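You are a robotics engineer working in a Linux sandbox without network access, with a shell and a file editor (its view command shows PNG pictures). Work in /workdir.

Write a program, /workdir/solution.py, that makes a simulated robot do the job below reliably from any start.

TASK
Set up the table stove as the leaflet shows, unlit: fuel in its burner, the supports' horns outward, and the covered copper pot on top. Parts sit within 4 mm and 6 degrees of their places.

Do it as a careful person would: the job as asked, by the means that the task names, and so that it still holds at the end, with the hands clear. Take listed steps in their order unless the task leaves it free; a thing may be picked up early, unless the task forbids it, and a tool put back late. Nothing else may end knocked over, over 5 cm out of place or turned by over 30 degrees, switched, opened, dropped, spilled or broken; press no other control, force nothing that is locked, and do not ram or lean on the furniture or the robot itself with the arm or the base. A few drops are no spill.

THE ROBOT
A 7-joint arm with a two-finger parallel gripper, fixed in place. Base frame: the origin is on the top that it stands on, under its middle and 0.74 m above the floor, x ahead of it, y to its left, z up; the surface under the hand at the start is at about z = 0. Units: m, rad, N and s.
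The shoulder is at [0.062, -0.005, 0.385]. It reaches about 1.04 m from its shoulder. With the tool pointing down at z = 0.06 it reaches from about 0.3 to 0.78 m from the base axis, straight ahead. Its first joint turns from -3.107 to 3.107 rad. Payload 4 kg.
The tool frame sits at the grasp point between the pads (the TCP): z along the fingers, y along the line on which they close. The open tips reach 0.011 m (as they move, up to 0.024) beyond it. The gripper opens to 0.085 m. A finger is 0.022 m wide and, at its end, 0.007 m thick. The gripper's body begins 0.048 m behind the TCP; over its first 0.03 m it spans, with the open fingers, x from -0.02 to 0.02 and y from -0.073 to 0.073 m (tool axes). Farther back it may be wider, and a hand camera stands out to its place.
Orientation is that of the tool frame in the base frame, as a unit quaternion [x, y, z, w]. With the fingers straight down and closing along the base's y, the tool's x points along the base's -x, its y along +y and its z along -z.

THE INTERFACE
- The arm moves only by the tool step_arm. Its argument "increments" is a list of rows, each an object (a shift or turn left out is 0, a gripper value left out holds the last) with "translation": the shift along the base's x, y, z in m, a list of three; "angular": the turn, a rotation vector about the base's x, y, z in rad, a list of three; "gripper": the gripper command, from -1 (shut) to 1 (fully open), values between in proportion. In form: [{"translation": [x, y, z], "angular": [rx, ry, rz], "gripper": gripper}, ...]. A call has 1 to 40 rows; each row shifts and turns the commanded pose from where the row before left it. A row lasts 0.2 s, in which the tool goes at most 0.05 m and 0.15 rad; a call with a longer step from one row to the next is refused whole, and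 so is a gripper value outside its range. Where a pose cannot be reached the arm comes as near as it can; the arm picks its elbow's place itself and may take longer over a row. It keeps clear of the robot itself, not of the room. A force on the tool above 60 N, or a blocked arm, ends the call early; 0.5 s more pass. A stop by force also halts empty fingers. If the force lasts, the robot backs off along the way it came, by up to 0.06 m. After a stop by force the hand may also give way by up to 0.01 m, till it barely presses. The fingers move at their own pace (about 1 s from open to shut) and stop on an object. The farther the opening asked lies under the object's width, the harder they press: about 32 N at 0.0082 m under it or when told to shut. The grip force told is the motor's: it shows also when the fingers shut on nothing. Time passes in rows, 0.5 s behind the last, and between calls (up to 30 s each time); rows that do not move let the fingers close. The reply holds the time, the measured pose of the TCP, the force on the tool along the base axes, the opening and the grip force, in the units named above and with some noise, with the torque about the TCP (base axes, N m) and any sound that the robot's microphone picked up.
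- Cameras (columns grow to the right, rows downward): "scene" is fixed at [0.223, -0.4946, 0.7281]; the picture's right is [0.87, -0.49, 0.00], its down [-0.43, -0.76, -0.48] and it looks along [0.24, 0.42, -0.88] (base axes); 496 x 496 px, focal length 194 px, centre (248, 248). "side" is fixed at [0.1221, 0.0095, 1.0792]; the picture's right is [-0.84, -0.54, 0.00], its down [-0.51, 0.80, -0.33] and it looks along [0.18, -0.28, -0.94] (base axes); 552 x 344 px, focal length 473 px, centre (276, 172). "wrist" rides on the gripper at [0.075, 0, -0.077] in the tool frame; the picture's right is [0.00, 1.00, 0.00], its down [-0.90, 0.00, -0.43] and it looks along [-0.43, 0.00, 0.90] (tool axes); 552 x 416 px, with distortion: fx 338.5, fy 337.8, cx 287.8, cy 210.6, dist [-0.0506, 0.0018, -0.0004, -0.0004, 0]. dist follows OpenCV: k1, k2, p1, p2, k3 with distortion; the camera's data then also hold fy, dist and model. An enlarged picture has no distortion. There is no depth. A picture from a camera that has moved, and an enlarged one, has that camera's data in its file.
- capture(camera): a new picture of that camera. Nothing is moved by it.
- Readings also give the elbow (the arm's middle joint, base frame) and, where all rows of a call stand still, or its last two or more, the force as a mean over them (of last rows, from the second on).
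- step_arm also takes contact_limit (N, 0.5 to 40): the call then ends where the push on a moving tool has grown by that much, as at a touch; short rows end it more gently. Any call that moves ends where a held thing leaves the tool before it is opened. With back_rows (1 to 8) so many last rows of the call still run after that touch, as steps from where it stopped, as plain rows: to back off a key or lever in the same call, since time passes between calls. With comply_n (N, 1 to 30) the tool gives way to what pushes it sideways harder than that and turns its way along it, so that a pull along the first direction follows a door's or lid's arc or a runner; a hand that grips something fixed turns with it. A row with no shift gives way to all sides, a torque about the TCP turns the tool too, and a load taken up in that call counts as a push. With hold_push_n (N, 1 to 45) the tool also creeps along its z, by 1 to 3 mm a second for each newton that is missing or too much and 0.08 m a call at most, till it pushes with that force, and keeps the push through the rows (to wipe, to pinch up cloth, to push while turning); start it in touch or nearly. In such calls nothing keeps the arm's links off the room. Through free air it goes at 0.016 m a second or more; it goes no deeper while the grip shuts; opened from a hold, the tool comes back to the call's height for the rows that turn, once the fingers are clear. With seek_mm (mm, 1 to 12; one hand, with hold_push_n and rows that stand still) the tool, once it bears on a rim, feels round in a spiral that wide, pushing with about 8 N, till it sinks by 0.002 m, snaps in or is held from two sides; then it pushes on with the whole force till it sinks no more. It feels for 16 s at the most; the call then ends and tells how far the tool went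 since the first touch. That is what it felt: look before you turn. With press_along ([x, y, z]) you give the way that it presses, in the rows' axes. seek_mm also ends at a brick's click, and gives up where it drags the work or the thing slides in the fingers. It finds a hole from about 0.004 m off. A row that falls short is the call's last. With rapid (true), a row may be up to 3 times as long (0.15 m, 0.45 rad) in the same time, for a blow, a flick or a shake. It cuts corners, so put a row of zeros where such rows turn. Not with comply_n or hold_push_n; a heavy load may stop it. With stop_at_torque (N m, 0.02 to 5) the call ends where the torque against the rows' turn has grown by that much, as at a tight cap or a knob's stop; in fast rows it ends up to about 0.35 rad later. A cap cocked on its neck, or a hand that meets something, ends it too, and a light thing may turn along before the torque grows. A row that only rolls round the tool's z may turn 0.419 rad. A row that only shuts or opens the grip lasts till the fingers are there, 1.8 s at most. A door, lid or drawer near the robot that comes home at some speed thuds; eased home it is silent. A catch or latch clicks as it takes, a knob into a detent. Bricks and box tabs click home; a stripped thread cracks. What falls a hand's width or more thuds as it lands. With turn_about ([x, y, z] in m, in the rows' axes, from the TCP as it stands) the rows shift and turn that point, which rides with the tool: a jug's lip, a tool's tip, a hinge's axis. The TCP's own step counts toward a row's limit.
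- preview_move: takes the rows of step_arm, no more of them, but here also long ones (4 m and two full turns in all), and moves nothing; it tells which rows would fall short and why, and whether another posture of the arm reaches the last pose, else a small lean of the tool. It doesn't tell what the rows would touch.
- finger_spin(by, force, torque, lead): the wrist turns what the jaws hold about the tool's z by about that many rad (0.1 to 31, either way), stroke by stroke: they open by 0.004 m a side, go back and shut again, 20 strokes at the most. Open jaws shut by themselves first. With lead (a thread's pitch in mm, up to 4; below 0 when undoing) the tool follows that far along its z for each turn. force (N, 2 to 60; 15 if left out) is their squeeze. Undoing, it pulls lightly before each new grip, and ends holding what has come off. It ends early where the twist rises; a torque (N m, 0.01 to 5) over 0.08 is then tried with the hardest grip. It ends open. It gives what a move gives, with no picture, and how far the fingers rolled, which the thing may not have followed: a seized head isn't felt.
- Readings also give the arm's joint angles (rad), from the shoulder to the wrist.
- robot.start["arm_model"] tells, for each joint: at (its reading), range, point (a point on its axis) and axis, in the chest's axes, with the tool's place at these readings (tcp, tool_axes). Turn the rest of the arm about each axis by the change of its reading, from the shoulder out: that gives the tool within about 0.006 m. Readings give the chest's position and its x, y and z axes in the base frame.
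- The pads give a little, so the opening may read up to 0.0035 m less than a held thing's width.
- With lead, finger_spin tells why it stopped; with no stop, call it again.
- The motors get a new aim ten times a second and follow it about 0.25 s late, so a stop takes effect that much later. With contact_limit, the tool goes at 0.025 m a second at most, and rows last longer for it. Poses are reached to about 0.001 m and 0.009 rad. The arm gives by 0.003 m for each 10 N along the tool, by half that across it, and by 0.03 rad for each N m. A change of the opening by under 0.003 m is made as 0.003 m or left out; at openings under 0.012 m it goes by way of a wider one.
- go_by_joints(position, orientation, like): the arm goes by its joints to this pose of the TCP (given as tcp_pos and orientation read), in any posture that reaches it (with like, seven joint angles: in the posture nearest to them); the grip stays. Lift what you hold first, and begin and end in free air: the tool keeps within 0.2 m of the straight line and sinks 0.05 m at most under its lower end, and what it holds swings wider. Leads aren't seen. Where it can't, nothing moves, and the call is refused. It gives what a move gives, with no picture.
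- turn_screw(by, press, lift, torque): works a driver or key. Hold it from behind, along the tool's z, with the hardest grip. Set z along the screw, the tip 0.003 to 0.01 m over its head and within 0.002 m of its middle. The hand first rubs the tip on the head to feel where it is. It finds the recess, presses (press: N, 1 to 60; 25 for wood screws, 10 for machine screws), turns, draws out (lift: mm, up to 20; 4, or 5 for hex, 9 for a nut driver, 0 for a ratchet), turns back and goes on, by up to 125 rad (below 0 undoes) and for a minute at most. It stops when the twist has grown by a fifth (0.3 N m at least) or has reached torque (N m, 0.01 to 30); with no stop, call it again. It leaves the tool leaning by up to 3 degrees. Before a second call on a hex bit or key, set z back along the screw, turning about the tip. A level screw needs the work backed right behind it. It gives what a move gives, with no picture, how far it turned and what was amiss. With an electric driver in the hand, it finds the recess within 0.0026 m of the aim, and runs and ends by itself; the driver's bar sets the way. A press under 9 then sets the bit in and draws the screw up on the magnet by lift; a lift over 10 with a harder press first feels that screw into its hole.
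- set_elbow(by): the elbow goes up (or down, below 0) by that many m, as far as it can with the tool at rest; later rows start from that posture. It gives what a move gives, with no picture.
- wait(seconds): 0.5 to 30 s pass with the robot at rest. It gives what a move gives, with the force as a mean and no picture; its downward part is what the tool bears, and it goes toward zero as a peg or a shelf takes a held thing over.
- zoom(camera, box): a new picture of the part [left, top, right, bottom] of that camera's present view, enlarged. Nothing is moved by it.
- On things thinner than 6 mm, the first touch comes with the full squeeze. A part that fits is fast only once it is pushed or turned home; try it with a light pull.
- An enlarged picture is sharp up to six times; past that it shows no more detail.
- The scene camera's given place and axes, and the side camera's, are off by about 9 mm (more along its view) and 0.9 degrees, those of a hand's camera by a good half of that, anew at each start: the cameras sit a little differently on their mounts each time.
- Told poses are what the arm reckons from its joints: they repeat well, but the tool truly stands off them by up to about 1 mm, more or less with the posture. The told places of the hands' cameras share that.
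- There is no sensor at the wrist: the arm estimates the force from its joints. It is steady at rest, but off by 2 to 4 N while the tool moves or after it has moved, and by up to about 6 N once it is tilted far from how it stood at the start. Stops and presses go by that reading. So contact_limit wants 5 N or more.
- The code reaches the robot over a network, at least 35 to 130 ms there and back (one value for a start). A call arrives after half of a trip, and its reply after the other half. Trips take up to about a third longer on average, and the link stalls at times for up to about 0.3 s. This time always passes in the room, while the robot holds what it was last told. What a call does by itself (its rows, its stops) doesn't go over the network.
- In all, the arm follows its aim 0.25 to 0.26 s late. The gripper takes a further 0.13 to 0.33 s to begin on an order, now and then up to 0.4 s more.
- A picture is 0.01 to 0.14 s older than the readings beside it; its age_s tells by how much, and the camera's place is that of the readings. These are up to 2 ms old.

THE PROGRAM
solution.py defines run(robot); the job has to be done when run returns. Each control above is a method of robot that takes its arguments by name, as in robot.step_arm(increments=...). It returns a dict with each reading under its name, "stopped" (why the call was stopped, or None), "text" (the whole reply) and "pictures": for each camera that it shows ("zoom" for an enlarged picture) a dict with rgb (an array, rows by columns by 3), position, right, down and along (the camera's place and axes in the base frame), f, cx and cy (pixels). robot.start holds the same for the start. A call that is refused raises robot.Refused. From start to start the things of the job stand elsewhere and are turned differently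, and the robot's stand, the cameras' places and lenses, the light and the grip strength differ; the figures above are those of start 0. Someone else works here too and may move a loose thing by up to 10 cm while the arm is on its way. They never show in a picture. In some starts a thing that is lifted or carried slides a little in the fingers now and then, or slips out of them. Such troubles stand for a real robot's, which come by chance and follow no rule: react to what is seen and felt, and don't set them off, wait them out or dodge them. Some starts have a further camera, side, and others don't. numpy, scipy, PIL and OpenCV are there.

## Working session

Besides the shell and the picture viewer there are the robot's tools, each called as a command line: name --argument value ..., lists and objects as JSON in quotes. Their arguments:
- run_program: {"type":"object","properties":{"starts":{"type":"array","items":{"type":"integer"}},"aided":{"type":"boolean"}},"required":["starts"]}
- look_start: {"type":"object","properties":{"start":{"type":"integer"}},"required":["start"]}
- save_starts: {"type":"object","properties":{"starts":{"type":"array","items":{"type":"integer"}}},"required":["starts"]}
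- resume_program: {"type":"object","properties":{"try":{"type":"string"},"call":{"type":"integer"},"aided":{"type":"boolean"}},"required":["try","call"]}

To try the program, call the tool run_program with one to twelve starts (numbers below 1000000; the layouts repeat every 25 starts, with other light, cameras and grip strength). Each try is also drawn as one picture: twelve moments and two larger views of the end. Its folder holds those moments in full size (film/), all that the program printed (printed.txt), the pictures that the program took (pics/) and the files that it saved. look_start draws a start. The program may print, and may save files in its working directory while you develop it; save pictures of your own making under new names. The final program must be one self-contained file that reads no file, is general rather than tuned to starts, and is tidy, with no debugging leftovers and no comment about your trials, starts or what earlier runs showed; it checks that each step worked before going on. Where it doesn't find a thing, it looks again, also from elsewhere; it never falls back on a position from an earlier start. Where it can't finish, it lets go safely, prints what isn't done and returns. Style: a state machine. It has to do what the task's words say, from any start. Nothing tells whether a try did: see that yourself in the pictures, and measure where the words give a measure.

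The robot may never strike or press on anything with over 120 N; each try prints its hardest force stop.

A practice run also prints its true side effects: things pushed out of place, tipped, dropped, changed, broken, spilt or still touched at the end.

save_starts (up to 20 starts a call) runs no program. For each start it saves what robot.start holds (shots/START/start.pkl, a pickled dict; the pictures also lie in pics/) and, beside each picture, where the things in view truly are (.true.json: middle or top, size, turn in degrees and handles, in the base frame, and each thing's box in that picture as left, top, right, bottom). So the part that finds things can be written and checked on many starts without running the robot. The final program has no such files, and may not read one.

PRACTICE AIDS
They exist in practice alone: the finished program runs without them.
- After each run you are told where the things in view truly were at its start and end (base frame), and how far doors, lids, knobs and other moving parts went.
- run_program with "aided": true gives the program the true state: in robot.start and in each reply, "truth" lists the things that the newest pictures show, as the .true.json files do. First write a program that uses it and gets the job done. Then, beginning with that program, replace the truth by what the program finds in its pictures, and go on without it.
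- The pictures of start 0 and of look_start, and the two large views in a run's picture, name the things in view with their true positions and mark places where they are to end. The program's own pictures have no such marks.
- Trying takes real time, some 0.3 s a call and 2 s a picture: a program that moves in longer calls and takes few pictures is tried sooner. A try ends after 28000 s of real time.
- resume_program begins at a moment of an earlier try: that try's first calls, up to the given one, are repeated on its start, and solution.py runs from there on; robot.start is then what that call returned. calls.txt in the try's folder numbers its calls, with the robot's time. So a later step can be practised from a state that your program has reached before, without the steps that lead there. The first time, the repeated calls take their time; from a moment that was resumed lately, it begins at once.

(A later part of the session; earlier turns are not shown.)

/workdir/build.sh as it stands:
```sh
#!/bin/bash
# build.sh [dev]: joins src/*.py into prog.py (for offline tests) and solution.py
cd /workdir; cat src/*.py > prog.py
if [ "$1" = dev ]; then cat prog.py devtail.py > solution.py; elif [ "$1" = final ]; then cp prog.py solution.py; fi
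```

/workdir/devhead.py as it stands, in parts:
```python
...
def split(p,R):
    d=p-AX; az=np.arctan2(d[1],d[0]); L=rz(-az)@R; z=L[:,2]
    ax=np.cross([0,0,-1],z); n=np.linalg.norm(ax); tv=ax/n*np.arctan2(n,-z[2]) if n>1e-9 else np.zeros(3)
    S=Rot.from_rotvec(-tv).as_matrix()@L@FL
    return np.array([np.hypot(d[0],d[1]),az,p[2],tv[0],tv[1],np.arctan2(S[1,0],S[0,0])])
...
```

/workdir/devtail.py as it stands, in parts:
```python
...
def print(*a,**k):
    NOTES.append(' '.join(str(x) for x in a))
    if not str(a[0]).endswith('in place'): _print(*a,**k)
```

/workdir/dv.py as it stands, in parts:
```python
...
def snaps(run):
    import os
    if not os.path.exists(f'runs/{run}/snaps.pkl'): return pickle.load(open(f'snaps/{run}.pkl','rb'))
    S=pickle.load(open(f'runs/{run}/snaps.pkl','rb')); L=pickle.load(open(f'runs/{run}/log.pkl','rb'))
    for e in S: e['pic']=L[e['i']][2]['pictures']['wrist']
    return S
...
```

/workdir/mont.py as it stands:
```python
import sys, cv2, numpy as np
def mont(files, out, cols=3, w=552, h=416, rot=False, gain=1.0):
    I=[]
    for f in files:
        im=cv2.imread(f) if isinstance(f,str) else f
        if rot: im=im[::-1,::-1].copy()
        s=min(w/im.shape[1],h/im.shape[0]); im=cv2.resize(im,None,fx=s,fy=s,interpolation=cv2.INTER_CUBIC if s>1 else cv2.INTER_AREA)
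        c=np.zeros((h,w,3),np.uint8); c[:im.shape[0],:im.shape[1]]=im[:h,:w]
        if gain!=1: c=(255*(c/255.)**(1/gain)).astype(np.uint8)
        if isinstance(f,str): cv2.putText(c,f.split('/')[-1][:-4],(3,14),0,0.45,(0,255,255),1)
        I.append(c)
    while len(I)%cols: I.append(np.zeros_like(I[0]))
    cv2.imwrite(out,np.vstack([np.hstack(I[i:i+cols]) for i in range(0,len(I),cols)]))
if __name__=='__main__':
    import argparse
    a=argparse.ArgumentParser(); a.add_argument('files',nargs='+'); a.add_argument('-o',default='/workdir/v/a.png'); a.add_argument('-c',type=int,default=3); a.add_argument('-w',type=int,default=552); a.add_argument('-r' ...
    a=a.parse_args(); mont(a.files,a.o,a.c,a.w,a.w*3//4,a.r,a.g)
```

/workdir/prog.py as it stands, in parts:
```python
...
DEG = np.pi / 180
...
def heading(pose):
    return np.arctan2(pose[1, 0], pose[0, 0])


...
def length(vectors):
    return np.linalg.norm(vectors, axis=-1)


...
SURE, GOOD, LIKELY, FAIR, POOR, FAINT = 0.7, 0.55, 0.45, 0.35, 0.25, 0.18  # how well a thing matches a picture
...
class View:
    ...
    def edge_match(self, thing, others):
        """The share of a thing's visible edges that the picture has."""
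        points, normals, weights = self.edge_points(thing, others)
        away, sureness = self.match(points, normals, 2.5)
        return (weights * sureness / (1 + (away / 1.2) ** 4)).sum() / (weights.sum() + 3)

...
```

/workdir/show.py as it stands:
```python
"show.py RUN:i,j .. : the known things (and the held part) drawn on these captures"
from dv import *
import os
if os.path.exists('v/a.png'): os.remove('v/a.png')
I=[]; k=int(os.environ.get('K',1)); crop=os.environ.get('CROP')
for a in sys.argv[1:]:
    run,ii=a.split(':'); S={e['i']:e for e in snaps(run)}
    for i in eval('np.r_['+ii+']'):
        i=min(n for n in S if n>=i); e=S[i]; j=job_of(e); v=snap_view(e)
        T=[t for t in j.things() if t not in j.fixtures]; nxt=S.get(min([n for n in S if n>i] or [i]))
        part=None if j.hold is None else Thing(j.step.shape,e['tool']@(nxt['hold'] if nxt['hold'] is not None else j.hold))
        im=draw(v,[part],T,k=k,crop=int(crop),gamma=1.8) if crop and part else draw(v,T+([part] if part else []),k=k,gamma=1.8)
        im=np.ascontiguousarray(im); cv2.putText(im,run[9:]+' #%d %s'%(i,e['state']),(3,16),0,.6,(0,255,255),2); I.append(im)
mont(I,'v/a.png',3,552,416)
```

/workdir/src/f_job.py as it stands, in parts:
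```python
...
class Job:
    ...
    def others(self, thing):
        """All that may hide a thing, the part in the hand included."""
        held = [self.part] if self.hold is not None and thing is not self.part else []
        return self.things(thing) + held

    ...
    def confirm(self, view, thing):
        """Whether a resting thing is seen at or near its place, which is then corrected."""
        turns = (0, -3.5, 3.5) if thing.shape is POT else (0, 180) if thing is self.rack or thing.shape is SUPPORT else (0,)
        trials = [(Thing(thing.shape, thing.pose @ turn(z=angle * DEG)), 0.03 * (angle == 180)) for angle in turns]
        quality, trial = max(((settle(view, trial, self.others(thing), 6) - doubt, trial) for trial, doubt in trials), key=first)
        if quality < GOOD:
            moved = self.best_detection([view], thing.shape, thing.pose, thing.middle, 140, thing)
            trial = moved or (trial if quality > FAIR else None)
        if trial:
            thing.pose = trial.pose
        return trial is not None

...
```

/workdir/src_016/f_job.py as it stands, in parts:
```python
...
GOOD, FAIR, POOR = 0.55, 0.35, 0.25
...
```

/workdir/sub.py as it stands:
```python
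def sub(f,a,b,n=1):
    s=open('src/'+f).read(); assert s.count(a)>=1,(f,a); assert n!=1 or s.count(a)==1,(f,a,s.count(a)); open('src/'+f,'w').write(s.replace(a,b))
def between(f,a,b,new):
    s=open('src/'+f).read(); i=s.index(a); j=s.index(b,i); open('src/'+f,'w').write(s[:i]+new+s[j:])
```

View /workdir/v/a.png

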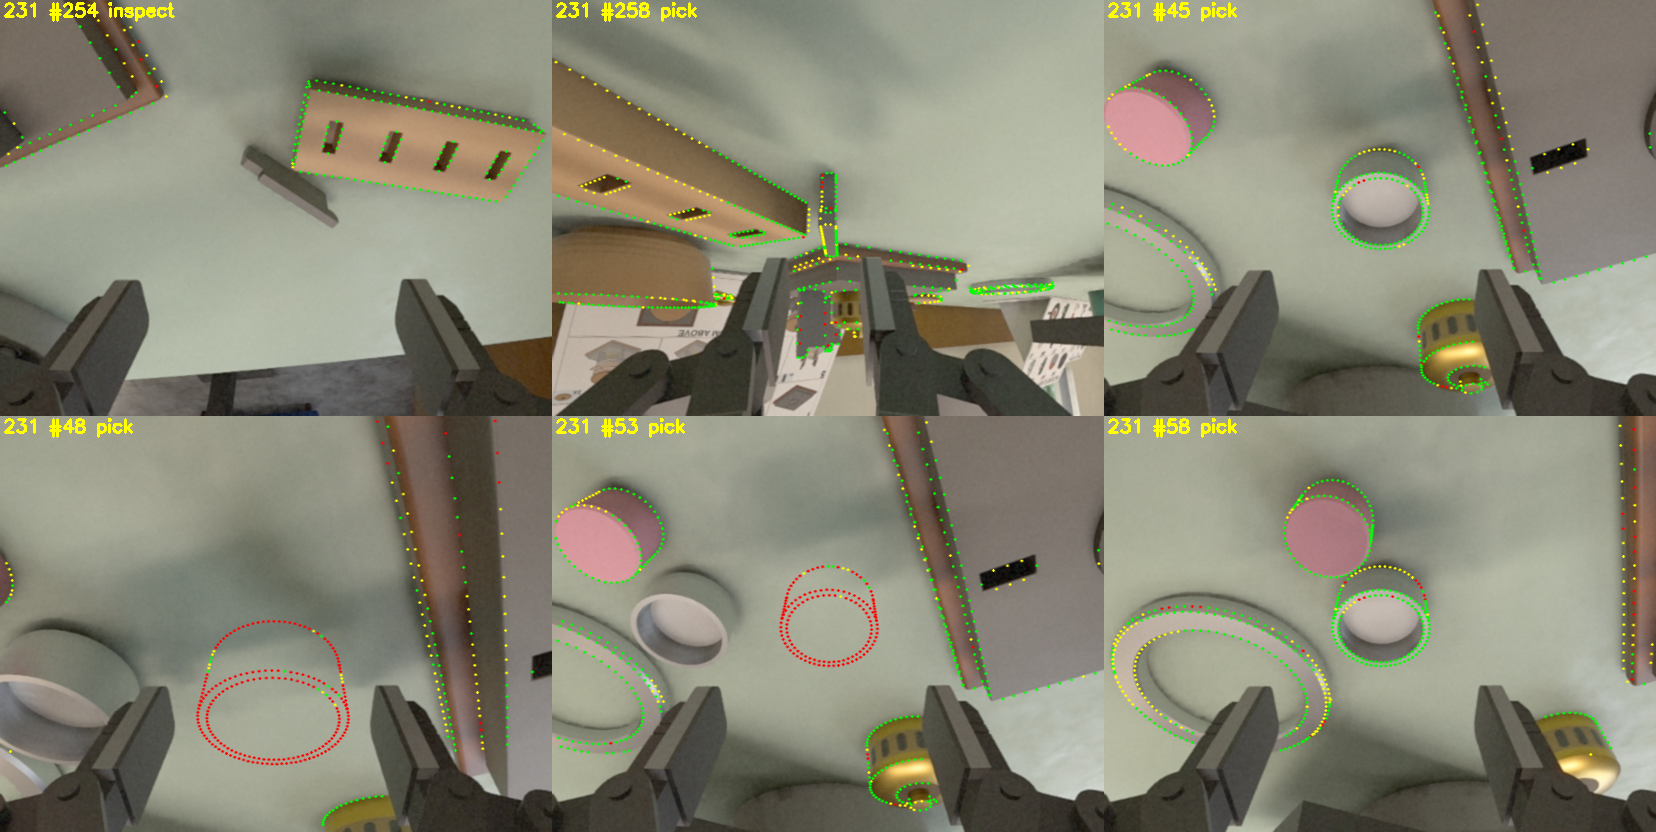

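```bash
cd /workdir && python3 - <<'E'
from sub import *
sub('f_job.py','trial = moved or (trial if quality > FAIR else None)','trial = moved or (trial if view.edge_match(trial, self.others(thing)) > LIKELY else None)')
E
./build.sh dev; python3 -c "import solution"
```

```text
(no output)
```

run_program --starts '[226,229,235,237,240,242,244,248]'

```text
start 226: the program ran to its end; ended at 633 s after 380 calls; force stops 0; side effects: none; picture: runs/018_start226/film.png
truly, at the start (base frame, m): stove base middle [0.36, -0.348, 0.021], turned 0.0 degrees; fuel cup middle [0.205, -0.122, 0.012], turned -94.0 degrees; fuel block middle [0.318, -0.094, 0.014], turned 125.0 degrees; flame spreader middle [0.512, -0.417, 0.026], turned -180.0 degrees; pot support middle [0.188, -0.225, 0.05], turned -81.0 degrees; pot support middle [0.146, -0.231, 0.05], turned -81.0 degrees; pot support middle [0.105, -0.237, 0.05], turned -81.0 degrees; pot support middle [0.063, -0.244, 0.05], turned -81.0 degrees; trivet ring middle [0.65, -0.216, 0.007], turned 176.0 degrees; copper pot middle [0.145, -0.365, 0.028], turned 180.0 degrees; wooden pot lid middle [0.726, -0.508, 0.017], turned -146.0 degrees; leaflet middle [0.337, -0.567, 0.133], turned 180.0 degrees; support holder middle [0.125, -0.233, 0.011], turned -171.0 degrees
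truly, at the end (base frame, m): stove base middle [0.36, -0.348, 0.021], turned 0.0 degrees; fuel cup middle [0.36, -0.348, 0.046], turned -167.0 degrees; fuel block middle [0.36, -0.348, 0.057], turned 49.0 degrees; flame spreader middle [0.361, -0.347, 0.06], turned 150.0 degrees; pot support middle [0.359, -0.414, 0.062], turned -89.0 degrees; pot support middle [0.295, -0.347, 0.062], turned 179.0 degrees; pot support middle [0.361, -0.282, 0.062], turned 89.0 degrees; pot support middle [0.426, -0.349, 0.062], turned 0.0 degrees; trivet ring middle [0.361, -0.347, 0.103], turned 115.0 degrees; copper pot middle [0.361, -0.349, 0.129], turned 180.0 degrees; wooden pot lid middle [0.36, -0.348, 0.167], turned -117.0 degrees; leaflet middle [0.337, -0.567, 0.133], turned 180.0 degrees; support holder middle [0.126, -0.233, 0.011], turned -171.0 degrees
camera [5.2, -8.6, 1.1, 0.3, 0.5, -0.0] found 7
#127 PRACTICE DROP pot support [-28.5, -151.9, 121.6]
place: the pot support has slipped
#136 found ['0.78 244 -230 3 up 0.00 1.00 0.00']
#148 REFUSED go_by_joints it found no way there; nothing moved [ 0.12  0.81  0.28  2.27  0.93  0.65 -2.88]
#149 REFUSED go_by_joints it found no way there; nothing moved [ 0.34  0.89  0.59  2.27  0.61  0.48 -2.55]
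place: the pot support stops 15 mm short
place: the pot support stops 15 mm short
place: the pot support stops 15 mm short
#259 PRACTICE DROP pot support [-120.0, -174.6, 47.1]
place: the pot support has slipped
#269 found ['0.68 188 -224 50 up 0.00 0.00 1.00']
#349 go_by_joints stopped: the held thing left the tool; the commanded pose is now the measured one 0.0
place: the wooden pot lid has slipped
#357 found ['0.91 724 -504 17 up 0.00 0.00 1.00']
The stove is set up.
calls 381 t 633.4 wall 819

start 229: the program ran to its end; ended at 827 s after 456 calls; force stops 0; side effects: none; picture: runs/018_start229/film.png
truly, at the start (base frame, m): stove base middle [0.375, 0.339, 0.021], turned 13.0 degrees; fuel cup middle [0.22, 0.104, 0.012], turned -173.0 degrees; fuel block middle [-0.012, 0.438, 0.014], turned 159.0 degrees; flame spreader middle [0.374, 0.081, 0.026], turned -60.0 degrees; pot support middle [0.652, 0.223, 0.05], turned 89.0 degrees; pot support middle [0.694, 0.222, 0.05], turned 89.0 degrees; pot support middle [0.736, 0.222, 0.05], turned 89.0 degrees; pot support middle [0.778, 0.221, 0.05], turned 89.0 degrees; trivet ring middle [0.146, 0.267, 0.007], turned 13.0 degrees; copper pot middle [0.691, 0.363, 0.028], turned -9.0 degrees; wooden pot lid middle [0.159, 0.457, 0.017], turned 92.0 degrees
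truly, at the end (base frame, m): stove base middle [0.375, 0.339, 0.021], turned 13.0 degrees; fuel cup middle [0.375, 0.339, 0.046], turned 121.0 degrees; fuel block middle [0.374, 0.339, 0.057], turned 171.0 degrees; flame spreader middle [0.374, 0.338, 0.06], turned -62.0 degrees; pot support middle [0.36, 0.403, 0.062], turned 103.0 degrees; pot support middle [0.439, 0.354, 0.062], turned 14.0 degrees; pot support middle [0.31, 0.323, 0.062], turned -166.0 degrees; pot support middle [0.39, 0.274, 0.062], turned -78.0 degrees; trivet ring middle [0.376, 0.338, 0.103], turned -33.0 degrees; copper pot middle [0.375, 0.338, 0.129], turned 83.0 degrees; wooden pot lid middle [0.162, 0.454, 0.017], turned 158.0 degrees; leaflet middle [0.46, 0.574, 0.133], turned 0.0 degrees
mm short
#227 PRACTICE DROP pot support [-115.0, -220.7, 99.2]
place: the pot support has slipped
#238 found ['0.67 614 272 44 up 0.00 0.00 1.00']
#273 PRACTICE DROP pot support [-75.3, -164.4, 72.2]
place: the pot support has slipped
#283 found ['0.76 483 206 3 up 0.00 1.00 0.00']
place: the copper pot has shifted in the fingers
#372 PRACTICE DROP wooden pot lid [166.3, 180.0, 64.1]
place: the wooden pot lid has slipped
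#383 found ['0.81 161 460 17 up 0.00 0.00 1.00']
hook see_stove ValueError('matmul: Input operand 1 does not have enough dimensions (has 0, gufunc core with signature (n?,k),(k,m?)->(n?,m?) requires 1)')
place: the stove is not where it was
place: the wooden pot lid has shifted in the fingers
hook see_stove ValueError('matmul: Input operand 1 does not have enough dimensions (has 0, gufunc core with signature (n?,k),(k,m?)->(n?,m?) requires 1)')
place: the stove is not where it was
hook see_stove ValueError('matmul: Input operand 1 does not have enough dimensions (has 0, gufunc core with signature (n?,k),(k,m?)->(n?,m?) requires 1)')
place: the stove is not where it was
hook see_stove ValueError('matmul: Input operand 1 does not have enough dimensions (has 0, gufunc core with signature (n?,k),(k,m?)->(n?,m?) requires 1)')
place: the stove is not where it was
hook see_stove ValueError('matmul: Input operand 1 does not have enough dimensions (has 0, gufunc core with signature (n?,k),(k,m?)->(n?,m?) requires 1)')
place: the stove is not where it was
hook see_stove ValueError('matmul: Input operand 1 does not have enough dimensions (has 0, gufunc core with signature (n?,k),(k,m?)->(n?,m?) requires 1)')
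place: the stove is not where it was
hook see_stove ValueError('matmul: Input operand 1 does not have enough dimensions (has 0, gufunc core with signature (n?,k),(k,m?)->(n?,m?) requires 1)')
place: the stove is not where it was
hook see_stove ValueError('matmul: Input operand 1 does not have enough dimensions (has 0, gufunc core with signature (n?,k),(k,m?)->(n?,m?) requires 1)')
place: the stove is not where it was
hook see_stove ValueError('matmul: Input operand 1 does not have enough dimensions (has 0, gufunc core with signature (n?,k),(k,m?)->(n?,m?) requires 1)')
place: the stove is not where it was
hook see_stove ValueError('matmul: Input operand 1 does not have enough dimensions (has 0, gufunc core with signature (n?,k),(k,m?)->(n?,m?) requires 1)')
place: the stove is not where it was
Not done: wooden pot lid
calls 457 t 826.9 wall 1115

start 235: the program ran to its end; ended at 1005 s after 415 calls; force stops 0; side effects: none; picture: runs/018_start235/film.png
truly, at the start (base frame, m): stove base middle [0.3, -0.434, 0.021], turned -89.0 degrees; fuel cup middle [0.116, -0.383, 0.012], turned 12.0 degrees; fuel block middle [0.246, -0.291, 0.014], turned -53.0 degrees; flame spreader middle [0.36, -0.264, 0.026], turned 25.0 degrees; pot support middle [0.135, -0.551, 0.05], turned -6.0 degrees; pot support middle [0.131, -0.592, 0.05], turned -6.0 degrees; pot support middle [0.127, -0.634, 0.05], turned -6.0 degrees; pot support middle [0.123, -0.676, 0.05], turned -6.0 degrees; trivet ring middle [0.127, -0.227, 0.007], turned -83.0 degrees; copper pot middle [0.324, -0.664, 0.028], turned -98.0 degrees; wooden pot lid middle [0.359, -0.031, 0.017], turned -89.0 degrees; support holder middle [0.128, -0.613, 0.011], turned -96.0 degrees
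truly, at the end (base frame, m): stove base middle [0.3, -0.434, 0.021], turned -89.0 degrees; fuel block middle [0.3, -0.434, 0.057], turned -83.0 degrees; flame spreader middle [0.3, -0.434, 0.06], turned 21.0 degrees; pot support middle [0.365, -0.433, 0.062], turned 1.0 degrees; pot support middle [0.299, -0.368, 0.062], turned 90.0 degrees; pot support middle [0.392, -0.264, 0.044], turned -30.0 degrees; pot support middle [0.122, -0.676, 0.05], turned -6.0 degrees; trivet ring middle [0.127, -0.227, 0.007], turned -83.0 degrees; copper pot middle [0.324, -0.666, 0.028], turned -98.0 degrees; wooden pot lid middle [0.359, -0.031, 0.017], turned -89.0 degrees; leaflet middle [0.574, -0.46, 0.133], turned -90.0 degrees
camera [-0.1, 1.1, -1.9, 0.7, -0.0, -0.1] found 7
#71 go_by_joints stopped: the held thing left the tool; the commanded pose is now the measured one 0.0416
place: the flame spreader has slipped
#80 found ['0.90 391 -264 26 up 0.00 0.00 1.00']
#133 PRACTICE DROP pot support [-172.1, -157.3, 81.0]
place: the pot support has slipped
#144 found ['0.70 173 -615 19 up -0.02 0.95 -0.31']
#144 no grasp
drag: the pot support had to be drawn into the open
#158 found ['0.70 198 -603 14 up 0.02 0.97 -0.25']
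#158 no grasp
drag: the pot support had to be drawn into the open
#173 found ['0.81 236 -586 3 up 0.00 1.00 0.00']
regrasp: the pot support has to be taken anew
#229 PRACTICE DROP pot support [-15.4, -83.8, 71.8]
place: the pot support has slipped
#239 found ['0.79 248 -603 3 up 0.00 1.00 0.00']
#239 no grasp
drag: the pot support had to be drawn into the open
#255 found ['0.81 218 -613 3 up 0.00 1.00 0.00']
#255 no grasp
drag: the pot support had to be drawn into the open
#269 found ['0.73 217 -646 3 up 0.00 1.00 0.00']
#269 no grasp
drag: the pot support had to be drawn into the open
#284 found ['0.81 213 -618 3 up 0.00 1.00 0.00']
#284 no grasp
drag: the pot support had to be drawn into the open
#298 found ['0.73 211 -647 3 up 0.00 1.00 0.00']
#298 no grasp
drag: the pot support had to be drawn into the open
#314 found ['0.78 221 -622 3 up 0.00 1.00 0.00']
#314 no grasp
drag: the pot support had to be drawn into the open
#328 found ['0.71 206 -650 3 up 0.00 1.00 0.00']
#328 no grasp
drag: the pot support had to be drawn into the open
#343 found ['0.78 215 -624 3 up 0.00 1.00 0.00']
#343 no grasp
drag: the pot support had to be drawn into the open
#358 found ['0.82 226 -598 3 up 0.00 1.00 0.00']
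regrasp: the pot support has to be taken anew
#386 step_arm stopped: stopped in row 4: the held thing left the tool; the commanded pose is now the measured one 0.0
pick: stopped in row 4: the held thing left the tool; the commanded pose is now the measured one
#398 found ['0.84 390 -263 3 up 0.00 1.00 0.00']
regrasp: the pot support has to be taken anew
Not done: pot support, pot support, trivet ring, copper pot, wooden pot lid
calls 416 t 1004.9 wall 1245

start 237: the program ran to its end; ended at 517 s after 329 calls; force stops 0; side effects: none; picture: runs/018_start237/film.png
truly, at the start (base frame, m): stove base middle [0.408, 0.153, 0.021], turned 103.0 degrees; fuel cup middle [0.295, 0.351, 0.012], turned 142.0 degrees; fuel block middle [0.418, 0.338, 0.014], turned -120.0 degrees; flame spreader middle [0.462, 0.42, 0.026], turned 100.0 degrees; pot support middle [0.688, 0.156, 0.05], turned 115.0 degrees; pot support middle [0.726, 0.173, 0.05], turned 115.0 degrees; pot support middle [0.764, 0.191, 0.05], turned 115.0 degrees; pot support middle [0.802, 0.208, 0.05], turned 115.0 degrees; trivet ring middle [0.163, 0.277, 0.007], turned -4.0 degrees; copper pot middle [0.733, 0.363, 0.028], turned -13.0 degrees; wooden pot lid middle [0.119, 0.471, 0.017], turned 114.0 degrees; support holder middle [0.745, 0.181, 0.011], turned 25.0 degrees
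truly, at the end (base frame, m): stove base middle [0.408, 0.153, 0.021], turned 103.0 degrees; fuel cup middle [0.409, 0.154, 0.046], turned 121.0 degrees; fuel block middle [0.409, 0.154, 0.057], turned -153.0 degrees; flame spreader middle [0.408, 0.153, 0.06], turned 53.0 degrees; pot support middle [0.394, 0.218, 0.062], turned 103.0 degrees; pot support middle [0.472, 0.168, 0.062], turned 13.0 degrees; pot support middle [0.422, 0.088, 0.062], turned -77.0 degrees; pot support middle [0.344, 0.138, 0.062], turned -167.0 degrees; trivet ring middle [0.408, 0.154, 0.103], turned 24.0 degrees; copper pot middle [0.409, 0.153, 0.129], turned 13.0 degrees; wooden pot lid middle [0.408, 0.154, 0.167], turned 8.0 degrees
camera [-1.4, 0.1, -0.3, -0.0, -0.3, -0.1] found 7
#100 PRACTICE DROP pot support [-58.7, -272.6, 50.2]
place: the pot support has slipped
#113 found ['0.66 686 155 50 up 0.00 0.00 1.00']
#152 go_by_joints stopped: the held thing left the tool; the commanded pose is now the measured one 0.0
place: the pot support has slipped
#161 found ['0.49 542 184 44 up 0.00 0.00 1.00']
#246 PRACTICE DROP trivet ring [180.2, 207.9, 48.9]
place: the trivet ring has slipped
#256 found ['0.84 168 287 7 up 0.00 0.00 1.00']
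place: the trivet ring has shifted in the fingers
The stove is set up.
calls 330 t 516.7 wall 694

start 240: the program ran to its end; ended at 1322 s after 347 calls; force stops 0; side effects: none; picture: runs/018_start240/film.png
truly, at the start (base frame, m): stove base middle [0.051, -0.503, 0.021], turned 134.0 degrees; fuel cup middle [0.202, -0.408, 0.012], turned 138.0 degrees; fuel block middle [0.232, -0.516, 0.014], turned -47.0 degrees; flame spreader middle [0.139, -0.637, 0.026], turned 149.0 degrees; pot support middle [0.048, -0.295, 0.05], turned -140.0 degrees; pot support middle [0.021, -0.263, 0.05], turned -140.0 degrees; pot support middle [-0.006, -0.23, 0.05], turned -140.0 degrees; pot support middle [-0.032, -0.198, 0.05], turned -140.0 degrees; trivet ring middle [0.367, -0.626, 0.007], turned 150.0 degrees; copper pot middle [-0.12, -0.339, 0.028], turned 151.0 degrees; wooden pot lid middle [0.22, -0.794, 0.017], turned 150.0 degrees; leaflet middle [-0.15, -0.648, 0.133], turned 133.0 degrees; support holder middle [0.008, -0.246, 0.011], turned 130.0 degrees
truly, at the end (base frame, m): stove base middle [0.051, -0.503, 0.021], turned 134.0 degrees; fuel cup middle [0.051, -0.504, 0.046], turned 122.0 degrees; fuel block middle [0.052, -0.502, 0.057], turned -42.0 degrees; flame spreader middle [0.05, -0.504, 0.06], turned 178.0 degrees; pot support middle [0.048, -0.295, 0.05], turned -140.0 degrees; pot support middle [0.021, -0.263, 0.05], turned -142.0 degrees; pot support middle [0.05, -0.22, 0.03], turned 13.0 degrees; pot support middle [0.005, -0.455, 0.062], turned 134.0 degrees; trivet ring middle [0.367, -0.626, 0.007], turned 150.0 degrees; copper pot middle [-0.12, -0.339, 0.028], turned 151.0 degrees; wooden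 pot lid middle [0.22, -0.794, 0.017], turned 150.0 degrees; support holder middle [0.008, -0.246, 0.011], turned 130.0 degrees; leaflet middle [-0.15, -0.648, 0.133], turned 133.0 degrees
camera [1.3, 0.9, -1.0, 0.5, -0.4, 0.3] found 7
pick: the fuel block is not between the fingers
#113 PRACTICE DROP pot support [0.3, -66.2, 113.9]
place: the pot support has slipped
#124 found ['0.60 5 -455 62 up 0.00 0.00 1.00']
#136 PRACTICE DROP pot support [-126.9, -205.5, 118.8]
place: the pot support has slipped
#147 not found ['0.28 54 -227 30 up -0.94 -0.18 -0.28']
#153 not found ['0.39 58 -217 26 up -0.89 -0.08 0.45']
#160 not found ['0.19 8 -485 49 up 1.00 -0.00 0.00']
#167 not found ['0.30 59 -223 38 up 1.00 -0.08 -0.06']
#175 not found ['0.36 58 -214 30 up -0.94 0.23 -0.24']
#182 not found ['0.20 -3 -498 49 up 1.00 0.00 0.00']
#188 not found ['0.28 -192 -317 15 up -1.00 0.00 0.00']
find: the pot support is not to be seen
#198 not found ['0.20 44 -231 23 up 0.05 1.00 0.04']
#204 not found ['0.32 41 -234 35 up 0.98 0.07 0.17']
#210 not found ['0.23 8 -500 69 up 0.00 0.00 1.00']
#217 not found ['0.26 50 -227 35 up -0.99 -0.07 0.13']
#223 not found ['0.24 54 -222 22 up -0.03 1.00 0.02']
#230 not found ['0.25 13 -485 37 up -0.00 1.00 -0.00']
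#236 not found ['0.29 -13 -490 49 up 1.00 0.00 0.00']
find: the pot support is not to be seen
#245 not found ['0.25 58 -221 29 up -0.95 -0.17 -0.27']
#251 not found ['0.31 48 -228 37 up 1.00 0.05 0.07']
#259 not found ['0.21 7 -479 77 up 0.00 0.00 1.00']
#267 not found ['0.32 62 -209 24 up 0.95 0.21 0.23']
#275 not found ['0.27 62 -212 28 up -0.94 0.12 -0.33']
#283 not found ['0.26 -5 -490 49 up -1.00 0.00 0.00']
#291 not found ['0.20 58 -221 35 up 0.98 -0.14 -0.12']
find: the pot support is not to be seen
#299 not found ['0.44 55 -221 28 up 0.91 0.05 0.41']
#307 not found ['0.26 -25 -445 77 up 0.00 0.00 1.00']
#315 not found ['0.30 54 -224 34 up 0.98 0.05 0.17']
#323 not found ['0.35 51 -222 23 up -0.01 1.00 -0.05']
#331 not found ['0.34 56 -215 26 up 0.95 -0.11 -0.31']
#339 not found ['0.25 52 -232 27 up 0.94 -0.19 0.29']
#346 not found ['0.17 -192 -323 15 up 1.00 0.00 0.00']
find: the pot support is not to be seen
Not done: pot support, pot support, pot support, trivet ring, copper pot, wooden pot lid
calls 348 t 1321.7 wall 1796

start 242: the program ran to its end; ended at 598 s after 363 calls; force stops 0; side effects: none; picture: runs/018_start242/film.png
truly, at the start (base frame, m): stove base middle [0.21, -0.422, 0.021], turned 86.0 degrees; fuel cup middle [0.411, -0.419, 0.012], turned -64.0 degrees; fuel block middle [0.419, -0.498, 0.014], turned -104.0 degrees; flame spreader middle [0.367, -0.271, 0.026], turned 175.0 degrees; pot support middle [0.14, -0.608, 0.05], turned 4.0 degrees; pot support middle [0.143, -0.65, 0.05], turned 4.0 degrees; pot support middle [0.146, -0.692, 0.05], turned 4.0 degrees; pot support middle [0.149, -0.734, 0.05], turned 4.0 degrees; trivet ring middle [0.19, -0.214, 0.007], turned -107.0 degrees; copper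 pot middle [0.334, -0.714, 0.028], turned 106.0 degrees; wooden pot lid middle [0.386, -0.09, 0.017], turned -93.0 degrees; support holder middle [0.144, -0.671, 0.011], turned -86.0 degrees; leaflet middle [0.557, -0.485, 0.133], turned -90.0 degrees
truly, at the end (base frame, m): stove base middle [0.21, -0.422, 0.021], turned 86.0 degrees; flame spreader middle [0.209, -0.422, 0.06], turned -175.0 degrees; pot support middle [0.275, -0.426, 0.062], turned -4.0 degrees; pot support middle [0.205, -0.488, 0.062], turned -94.0 degrees; pot support middle [0.215, -0.355, 0.062], turned 85.0 degrees; pot support middle [0.143, -0.417, 0.062], turned 176.0 degrees; trivet ring middle [0.211, -0.422, 0.103], turned -142.0 degrees; copper pot middle [0.211, -0.422, 0.129], turned 85.0 degrees; wooden pot lid middle [0.209, -0.422, 0.167], turned -82.0 degrees; support holder middle [0.144, -0.67, 0.011], turned -86.0 degrees; leaflet middle [0.557, -0.485, 0.133], turned -90.0 degrees
camera [-6.6, 0.2, 5.6, -0.0, 0.0, -0.2] found 7
pick: the fuel cup is not between the fingers
#67 PRACTICE DROP fuel block [204.6, -59.8, 72.7]
place: the fuel block has slipped
#79 found ['0.80 408 -497 13 up 0.00 0.00 1.00']
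#182 PRACTICE DROP pot support [-25.4, -256.4, 124.4]
place: the pot support has slipped
#193 found ['0.69 71 -637 16 up 0.00 0.96 -0.28']
regrasp: the pot support has to be taken anew
#244 step_arm stopped: stopped in row 4: the held thing left the tool; the commanded pose is now the measured one 0.0
pick: stopped in row 4: the held thing left the tool; the commanded pose is now the measured one
#253 found ['0.61 150 -732 50 up 0.00 0.00 1.00']
#285 step_arm stopped: stopped in row 4: the held thing left the tool; the commanded pose is now the measured one 0.0
pick: stopped in row 4: the held thing left the tool; the commanded pose is now the measured one
#296 found ['0.86 189 -214 7 up 0.00 0.00 1.00']
The stove is set up.
calls 364 t 597.7 wall 795

start 244: the program ran to its end; ended at 980 s after 562 calls; force stops 0; side effects: none; picture: runs/018_start244/film.png
truly, at the start (base frame, m): stove base middle [0.305, -0.42, 0.021], turned -90.0 degrees; fuel cup middle [0.053, -0.475, 0.012], turned -88.0 degrees; fuel block middle [0.147, -0.353, 0.014], turned -26.0 degrees; flame spreader middle [0.397, -0.257, 0.026], turned -79.0 degrees; pot support middle [0.203, -0.635, 0.05], turned -8.0 degrees; pot support middle [0.198, -0.677, 0.05], turned -8.0 degrees; pot support middle [0.192, -0.718, 0.05], turned -8.0 degrees; pot support middle [0.186, -0.76, 0.05], turned -8.0 degrees; trivet ring middle [0.19, -0.203, 0.007], turned -128.0 degrees; copper pot middle [0.339, -0.685, 0.028], turned 96.0 degrees; wooden pot lid middle [0.44, -0.058, 0.017], turned 87.0 degrees
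truly, at the end (base frame, m): stove base middle [0.305, -0.42, 0.021], turned -90.0 degrees; fuel block middle [0.305, -0.42, 0.057], turned 19.0 degrees; pot support middle [0.305, -0.486, 0.062], turned -91.0 degrees; pot support middle [0.371, -0.419, 0.062], turned 0.0 degrees; pot support middle [0.305, -0.354, 0.062], turned 91.0 degrees; trivet ring middle [0.304, -0.421, 0.103], turned -157.0 degrees; copper pot middle [0.305, -0.422, 0.129], turned 175.0 degrees; wooden pot lid middle [0.305, -0.42, 0.167], turned 89.0 degrees; leaflet middle [0.567, -0.442, 0.133], turned -91.0 degrees; support holder middle [0.194, -0.697, 0.011], turned -98.0 degrees
camera [5.0, -0.4, 3.7, 0.2, 0.2, -0.1] found 7
#29 go_by_joints stopped: the held thing left the tool; the commanded pose is now the measured one 0.0272
place: the fuel cup has slipped
#39 found ['0.79 46 -462 12 up 0.00 0.00 1.00']
#92 PRACTICE DROP flame spreader [93.2, 162.0, 57.4]
place: the flame spreader has slipped
#103 found ['0.92 385 -231 26 up 0.00 0.00 1.00']
#136 PRACTICE DROP pot support [40.0, -60.0, 97.2]
place: the pot support has slipped
#147 found ['0.67 280 -477 49 up 1.00 0.00 0.00']
#158 REFUSED go_by_joints it found no way there; nothing moved [-1.72  0.83  0.    2.01 -1.14  0.87 -0.4 ]
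#159 REFUSED go_by_joints it found no way there; nothing moved [-1.91  0.85 -0.27  2.01 -0.99  0.71 -0.53]
#160 REFUSED go_by_joints it found no way there; nothing moved [-1.53  0.85  0.27  2.01 -1.26  1.05 -0.32]
#161 REFUSED go_by_joints it found no way there; nothing moved [-2.12  0.92 -0.58  2.01 -0.68  0.53 -0.8 ]
#162 REFUSED go_by_joints it found no way there; nothing moved [-1.33  0.92  0.58  2.01 -1.37  1.28 -0.25]
place: the pot support stops 15 mm short
place: the pot support stops 15 mm short
place: the pot support stops 16 mm short
place: the pot support stops 15 mm short
place: the pot support stops 15 mm short
#245 PRACTICE DROP pot support [20.3, -128.5, 71.8]
place: the pot support has slipped
#256 found ['0.78 225 -540 15 up 1.00 0.00 0.00']
place: the pot support stops 14 mm short
place: the pot support stops 13 mm short
place: the pot support stops 14 mm short
place: the pot support stops 13 mm short
place: the pot support stops 14 mm short
place: the pot support stops 13 mm short
regrasp: the pot support has to be taken anew
pick: the pot support is not where it was
#352 found ['0.52 375 -226 44 up 0.00 0.00 1.00']
#412 PRACTICE DROP pot support [-105.5, -319.3, 123.7]
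place: the pot support has slipped
#422 found ['0.65 27 -730 15 up -1.00 0.00 0.00']
#422 no grasp
drag: the pot support had to be drawn into the open
#437 found ['0.72 26 -725 4 up 0.25 -0.97 -0.00']
#437 no grasp
drag: the pot support had to be drawn into the open
#451 found ['0.74 21 -668 3 up -0.00 -1.00 0.00']
place: the pot support has shifted in the fingers
regrasp: the pot support has to be taken anew
The stove is set up.
calls 563 t 980.4 wall 1354

start 248: the program ran to its end; ended at 1210 s after 339 calls; force stops 0; side effects: none; picture: runs/018_start248/film.png
truly, at the start (base frame, m): stove base middle [0.478, 0.242, 0.021], turned -5.0 degrees; fuel cup middle [0.449, 0.056, 0.012], turned -84.0 degrees; fuel block middle [0.318, 0.159, 0.014], turned -81.0 degrees; flame spreader middle [0.304, 0.283, 0.026], turned -167.0 degrees; pot support middle [0.636, 0.132, 0.05], turned 60.0 degrees; pot support middle [0.673, 0.111, 0.05], turned 60.0 degrees; pot support middle [0.709, 0.09, 0.05], turned 60.0 degrees; pot support middle [0.746, 0.069, 0.05], turned 60.0 degrees; trivet ring middle [0.171, 0.21, 0.007], turned -3.0 degrees; copper pot middle [0.715, 0.301, 0.028], turned 7.0 degrees; wooden pot lid middle [0.12, 0.431, 0.017], turned 37.0 degrees; support holder middle [0.691, 0.1, 0.011], turned -30.0 degrees; leaflet middle [0.51, 0.523, 0.133], turned 0.0 degrees
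truly, at the end (base frame, m): stove base middle [0.478, 0.242, 0.021], turned -5.0 degrees; fuel cup middle [0.479, 0.242, 0.046], turned -61.0 degrees; fuel block middle [0.478, 0.242, 0.057], turned -121.0 degrees; flame spreader middle [0.478, 0.243, 0.06], turned 154.0 degrees; pot support middle [0.649, 0.109, 0.056], turned 49.0 degrees; pot support middle [0.676, 0.109, 0.051], turned 60.0 degrees; pot support middle [0.709, 0.09, 0.05], turned 60.0 degrees; pot support middle [0.746, 0.069, 0.05], turned 60.0 degrees; trivet ring middle [0.171, 0.21, 0.007], turned -3.0 degrees; copper pot middle [0.715, 0.301, 0.028], turned 7.0 degrees; wooden pot lid middle [0.12, 0.431, 0.017], turned 37.0 degrees; flask shell middle [-0.22, 0.135, 0.058], turned 0.0 degrees; spout collar middle [-0.21, -0.025, 0.03], turned 0.0 degrees
camera [-1.3, 3.7, -6.0, -0.3, -0.4, -0.3] found 7
place: the fuel cup has shifted in the fingers
#53 PRACTICE DROP fuel block [-95.3, 152.1, 70.0]
place: the fuel block has slipped
#62 found ['0.84 319 155 13 up 0.00 0.00 1.00']
#115 PRACTICE DROP pot support [-91.6, -165.7, 97.5]
place: the pot support has slipped
#126 not found ['0.21 677 105 66 up -0.04 -0.06 1.00']
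#132 not found ['0.26 675 101 47 up 0.03 0.02 1.00']
#140 not found ['0.19 659 94 25 up 0.03 1.00 -0.07']
#147 not found ['0.33 -303 306 44 up 0.00 0.00 1.00']
#148 REFUSED go_by_joints it found no way there; nothing moved [ 1.51  0.19 -0.    1.65 -0.    1.1   0.01]
#154 not found ['0.40 -312 280 15 up -1.00 0.00 0.00']
#162 not found ['0.22 677 104 44 up 0.00 0.00 1.00']
#170 not found ['0.24 678 104 44 up 0.00 0.00 1.00']
find: the pot support is not to be seen
#180 not found ['0.20 520 240 49 up -1.00 0.00 0.00']
#186 not found ['0.25 507 244 37 up 0.00 1.00 0.00']
#194 not found ['0.13 173 177 44 up 0.00 0.00 1.00']
#201 not found ['0.35 -315 284 3 up 0.00 1.00 0.00']
#207 not found ['0.38 -318 309 15 up -1.00 0.00 0.00']
#216 not found ['0.23 135 170 15 up -1.00 0.00 -0.00']
#224 not found ['0.21 131 175 15 up -1.00 0.00 0.00']
find: the pot support is not to be seen
#234 not found ['0.30 677 104 47 up -0.07 -0.01 1.00']
#241 not found ['0.20 521 219 49 up -1.00 0.00 0.00']
#248 not found ['0.15 163 172 44 up 0.00 0.00 1.00']
#256 not found ['0.18 453 270 37 up 0.00 1.00 0.00']
#266 not found ['0.18 -157 135 15 up 1.00 -0.00 0.00']
#274 not found ['0.14 149 165 33 up -1.00 0.07 0.03']
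#282 not found ['0.20 661 105 44 up 0.00 0.00 1.00']
find: the pot support is not to be seen
#290 not found ['0.19 677 109 63 up -0.01 -0.01 1.00']
#299 not found ['0.17 677 108 62 up 0.05 -0.01 1.00']
#307 not found ['0.17 657 88 44 up 0.00 0.00 1.00']
#309 REFUSED go_by_joints it found no way there; nothing moved [ 1.52  0.39  0.    1.46  0.39  1.5  -2.09]
#316 not found ['0.08 212 257 44 up 0.00 0.00 1.00']
#323 not found ['0.39 -251 310 3 up 0.00 1.00 0.00']
#330 not found ['0.18 132 185 15 up 1.00 0.00 0.00']
#338 not found ['0.16 128 184 15 up -1.00 0.00 0.00']
find: the pot support is not to be seen
Not done: pot support, pot support, pot support, pot support, trivet ring, copper pot, wooden pot lid
calls 340 t 1210.4 wall 1561
```

```bash
cd /workdir; for r in 229 244; do echo == $r; sed -n '/trivet ring: in place/,/copper pot: in place/p' runs/018_start$r/notes.txt | cut -c1-130; done; python3 - <<'E'
from dv import *
for r in ('018_start229','018_start244'):
    S=snaps(r); print([(e['i'],e['state'][:4]) for e in S if e['step']=='copper pot'])
    last=None; out=[]
    for e in S:
        for t in e['things']:
            if t[0]=='copper pot':
                h=round(heading(t[1])/DEG,1)
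                if h!=last: out.append((e['i'],h)); last=h
    print(out)
E
```

```text
== 229
trivet ring: in place
#342 hold [-0.0, 0.7, 0.1, -1.6, -0.7, 0.8] q 0.68 w 4.3 kept 0.21 slid 0.68
#342 picked copper pot 0.59 [0.1, -0.7, 0.1, -0.0, 0.0, 0.0]
#346 hold [-0.2, 0.5, 4.2, -0.4, 0.8, 0.0] q 0.75 w 3.7 kept 0.30 slid 0.75
place: the copper pot has shifted in the fingers
#349 hold [-0.1, -0.1, 0.2, 0.0, 0.0, 0.1] q 0.77 w 3.7 kept 0.73 slid 0.77
   stove [0.8, -0.4, -0.1, 0.0, 0.1, 0.1] q 0.82
#351 hold [-0.0, -0.0, 0.1, 0.0, 0.0, 0.0] q 0.73 w 3.7 kept 0.72 slid 0.73
   stove [0.7, -0.5, -0.0, 0.0, 0.2, 0.1] q 0.80
#356 at [-0.0, 0.2, 11.3, 0.1, 0.3, -0.0]
#357 at [0.8, 0.2, 0.1, -0.0, 0.0, -0.0]
#360 check [0.7, -0.1, -0.6, 0.1, -0.3, 0.0] [0.77 0.71]
copper pot: in place
== 244
trivet ring: in place
#526 hold [0.0, 0.3, 0.6, -1.3, -0.0, 0.3] q 0.67 w 5.2 kept 0.34 slid 0.67
#526 picked copper pot 0.68 [-0.6, 0.0, -0.0, 0.0, 0.0, 0.1]
#530 hold [0.0, -0.0, -0.1, -0.2, -0.0, 0.0] q 0.68 w 5.2 kept 0.68 slid 0.68
   stove [0.4, -0.3, 0.3, -0.1, -0.0, 0.0] q 0.82
#532 hold [-0.0, 0.0, -0.0, -0.0, 0.0, 0.0] q 0.68 w 5.2 kept 0.68 slid 0.68
   stove [0.3, -0.7, 0.3, -0.1, -0.0, 0.0] q 0.82
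#534 at [-0.1, -0.7, 13.8, 0.0, 0.1, -0.0]
#535 at [0.1, 0.0, -0.8, -0.1, -0.1, 0.1]
#538 check [-0.2, 0.0, 0.1, -0.0, 0.1, -0.4] [0.76 0.74]
copper pot: in place
[(336, 'pick'), (339, 'pick'), (342, 'pick'), (346, 'plac'), (349, 'plac'), (351, 'plac'), (360, 'chec')]
[(23, np.float64(90.9)), (93, np.float64(94.7)), (107, np.float64(98.8)), (115, np.float64(98.3)), (139, np.float64(94.0)), (153, np.float64(90.5)), (175, np.float64(94.5)), (222, np.float64(91.5)), (236, np.float64(91.7)), (281, np.float64(95.6)), (339, np.float64(100.0))]
[(520, 'pick'), (523, 'pick'), (526, 'pick'), (530, 'plac'), (532, 'plac'), (538, 'chec')]
[(22, np.float64(9.3)), (131, np.float64(4.9)), (145, np.float64(8.1)), (239, np.float64(7.6)), (254, np.float64(5.3)), (263, np.float64(9.0)), (381, np.float64(8.6)), (420, np.float64(9.1)), (523, np.float64(11.4))]
```

```bash
cd /workdir && python3 show.py 018_start229:336,339,342,351,360 018_start244:520,523,532,538
```

```text
(no output)
```

View /workdir/v/a.png

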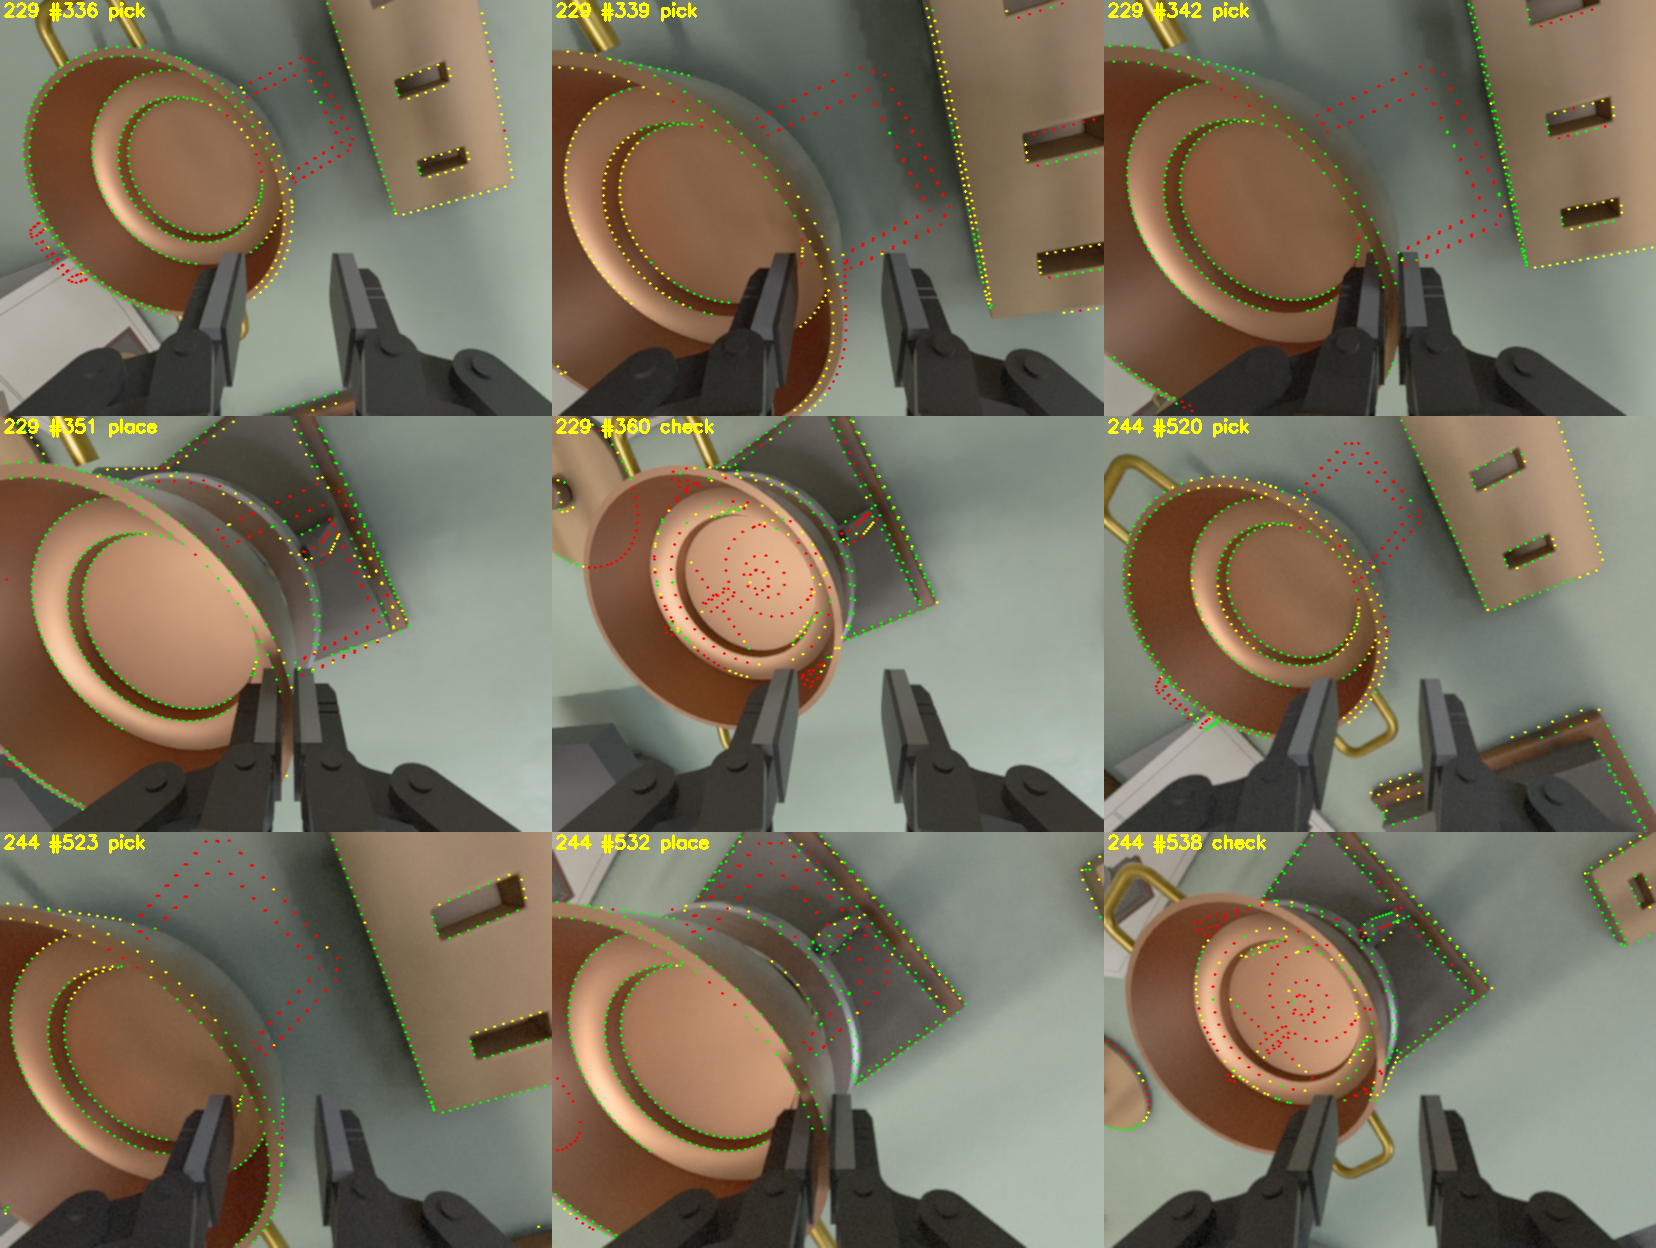

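```bash
cd /workdir && cat > t_hand.py <<'E'
from dv import *
import glob,json,os
def truth(layout,name):
    for f in sorted(glob.glob(f'shots/{layout}/pics/*.true.json')):
        T=json.load(open(f)); T=T if isinstance(T,list) else T.get('things',T)
        for t in T:
            if t['name']==name: return np.multiply(t['centre'],1000),t['yaw']
    return None,None
RUNS=sorted({os.path.basename(d) for d in glob.glob('runs/01[6-9]*')+glob.glob('runs/02*')})
if __name__=='__main__':
  for run in RUNS:
    try: S=snaps(run)
    except Exception as e: continue
    c,yaw=truth(int(run.split('start')[1])%25,'copper pot'); H=[heading(t[1])/DEG for e in S for t in e['things'] if t[0]=='copper pot' and c is not None and length(t[1][:2,3]-c[:2])<8]
    if H: print(run,np.round((np.array([H[0],H[len(H)//2],H[-1]])-yaw+90)%180-90),end=' | ')
E
python3 t_hand.py
```

```text
016_start201 [-1. -1. -0.] | 016_start202 [1. 1. 0.] | 016_start204 [ 1. -0. -4.] | 016_start205 [-1. -1. -1.] | 016_start206 [ 1. -1. -1.] | 016_start208 [71. -1. -0.] | 016_start210 [-2. -2. -0.] | 016_start212 [0. 0. 0.] | 017_start226 [-1.  1. -1.] | 017_start227 [0. 4. 0.] | 017_start229 [-0. -1.  0.] | 017_start231 [ 2. -0.  1.] | 017_start233 [-1. -1. -0.] | 017_start235 [ 0. -0. -0.] | 017_start237 [-0. -1. -5.] | 017_start240 [ 1. -4. -1.] | 018_start226 [-1. -1. -0.] | 018_start229 [-80. -77. -71.] | 018_start235 [-1. -1. -0.] | 018_start237 [-1. -1. -0.] | 018_start240 [ 0. -0.  0.] | 018_start242 [ 1.  5. -0.] | 018_start244 [-87. -87. -85.] | 018_start248 [ 1. -1.  1.] | 
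```

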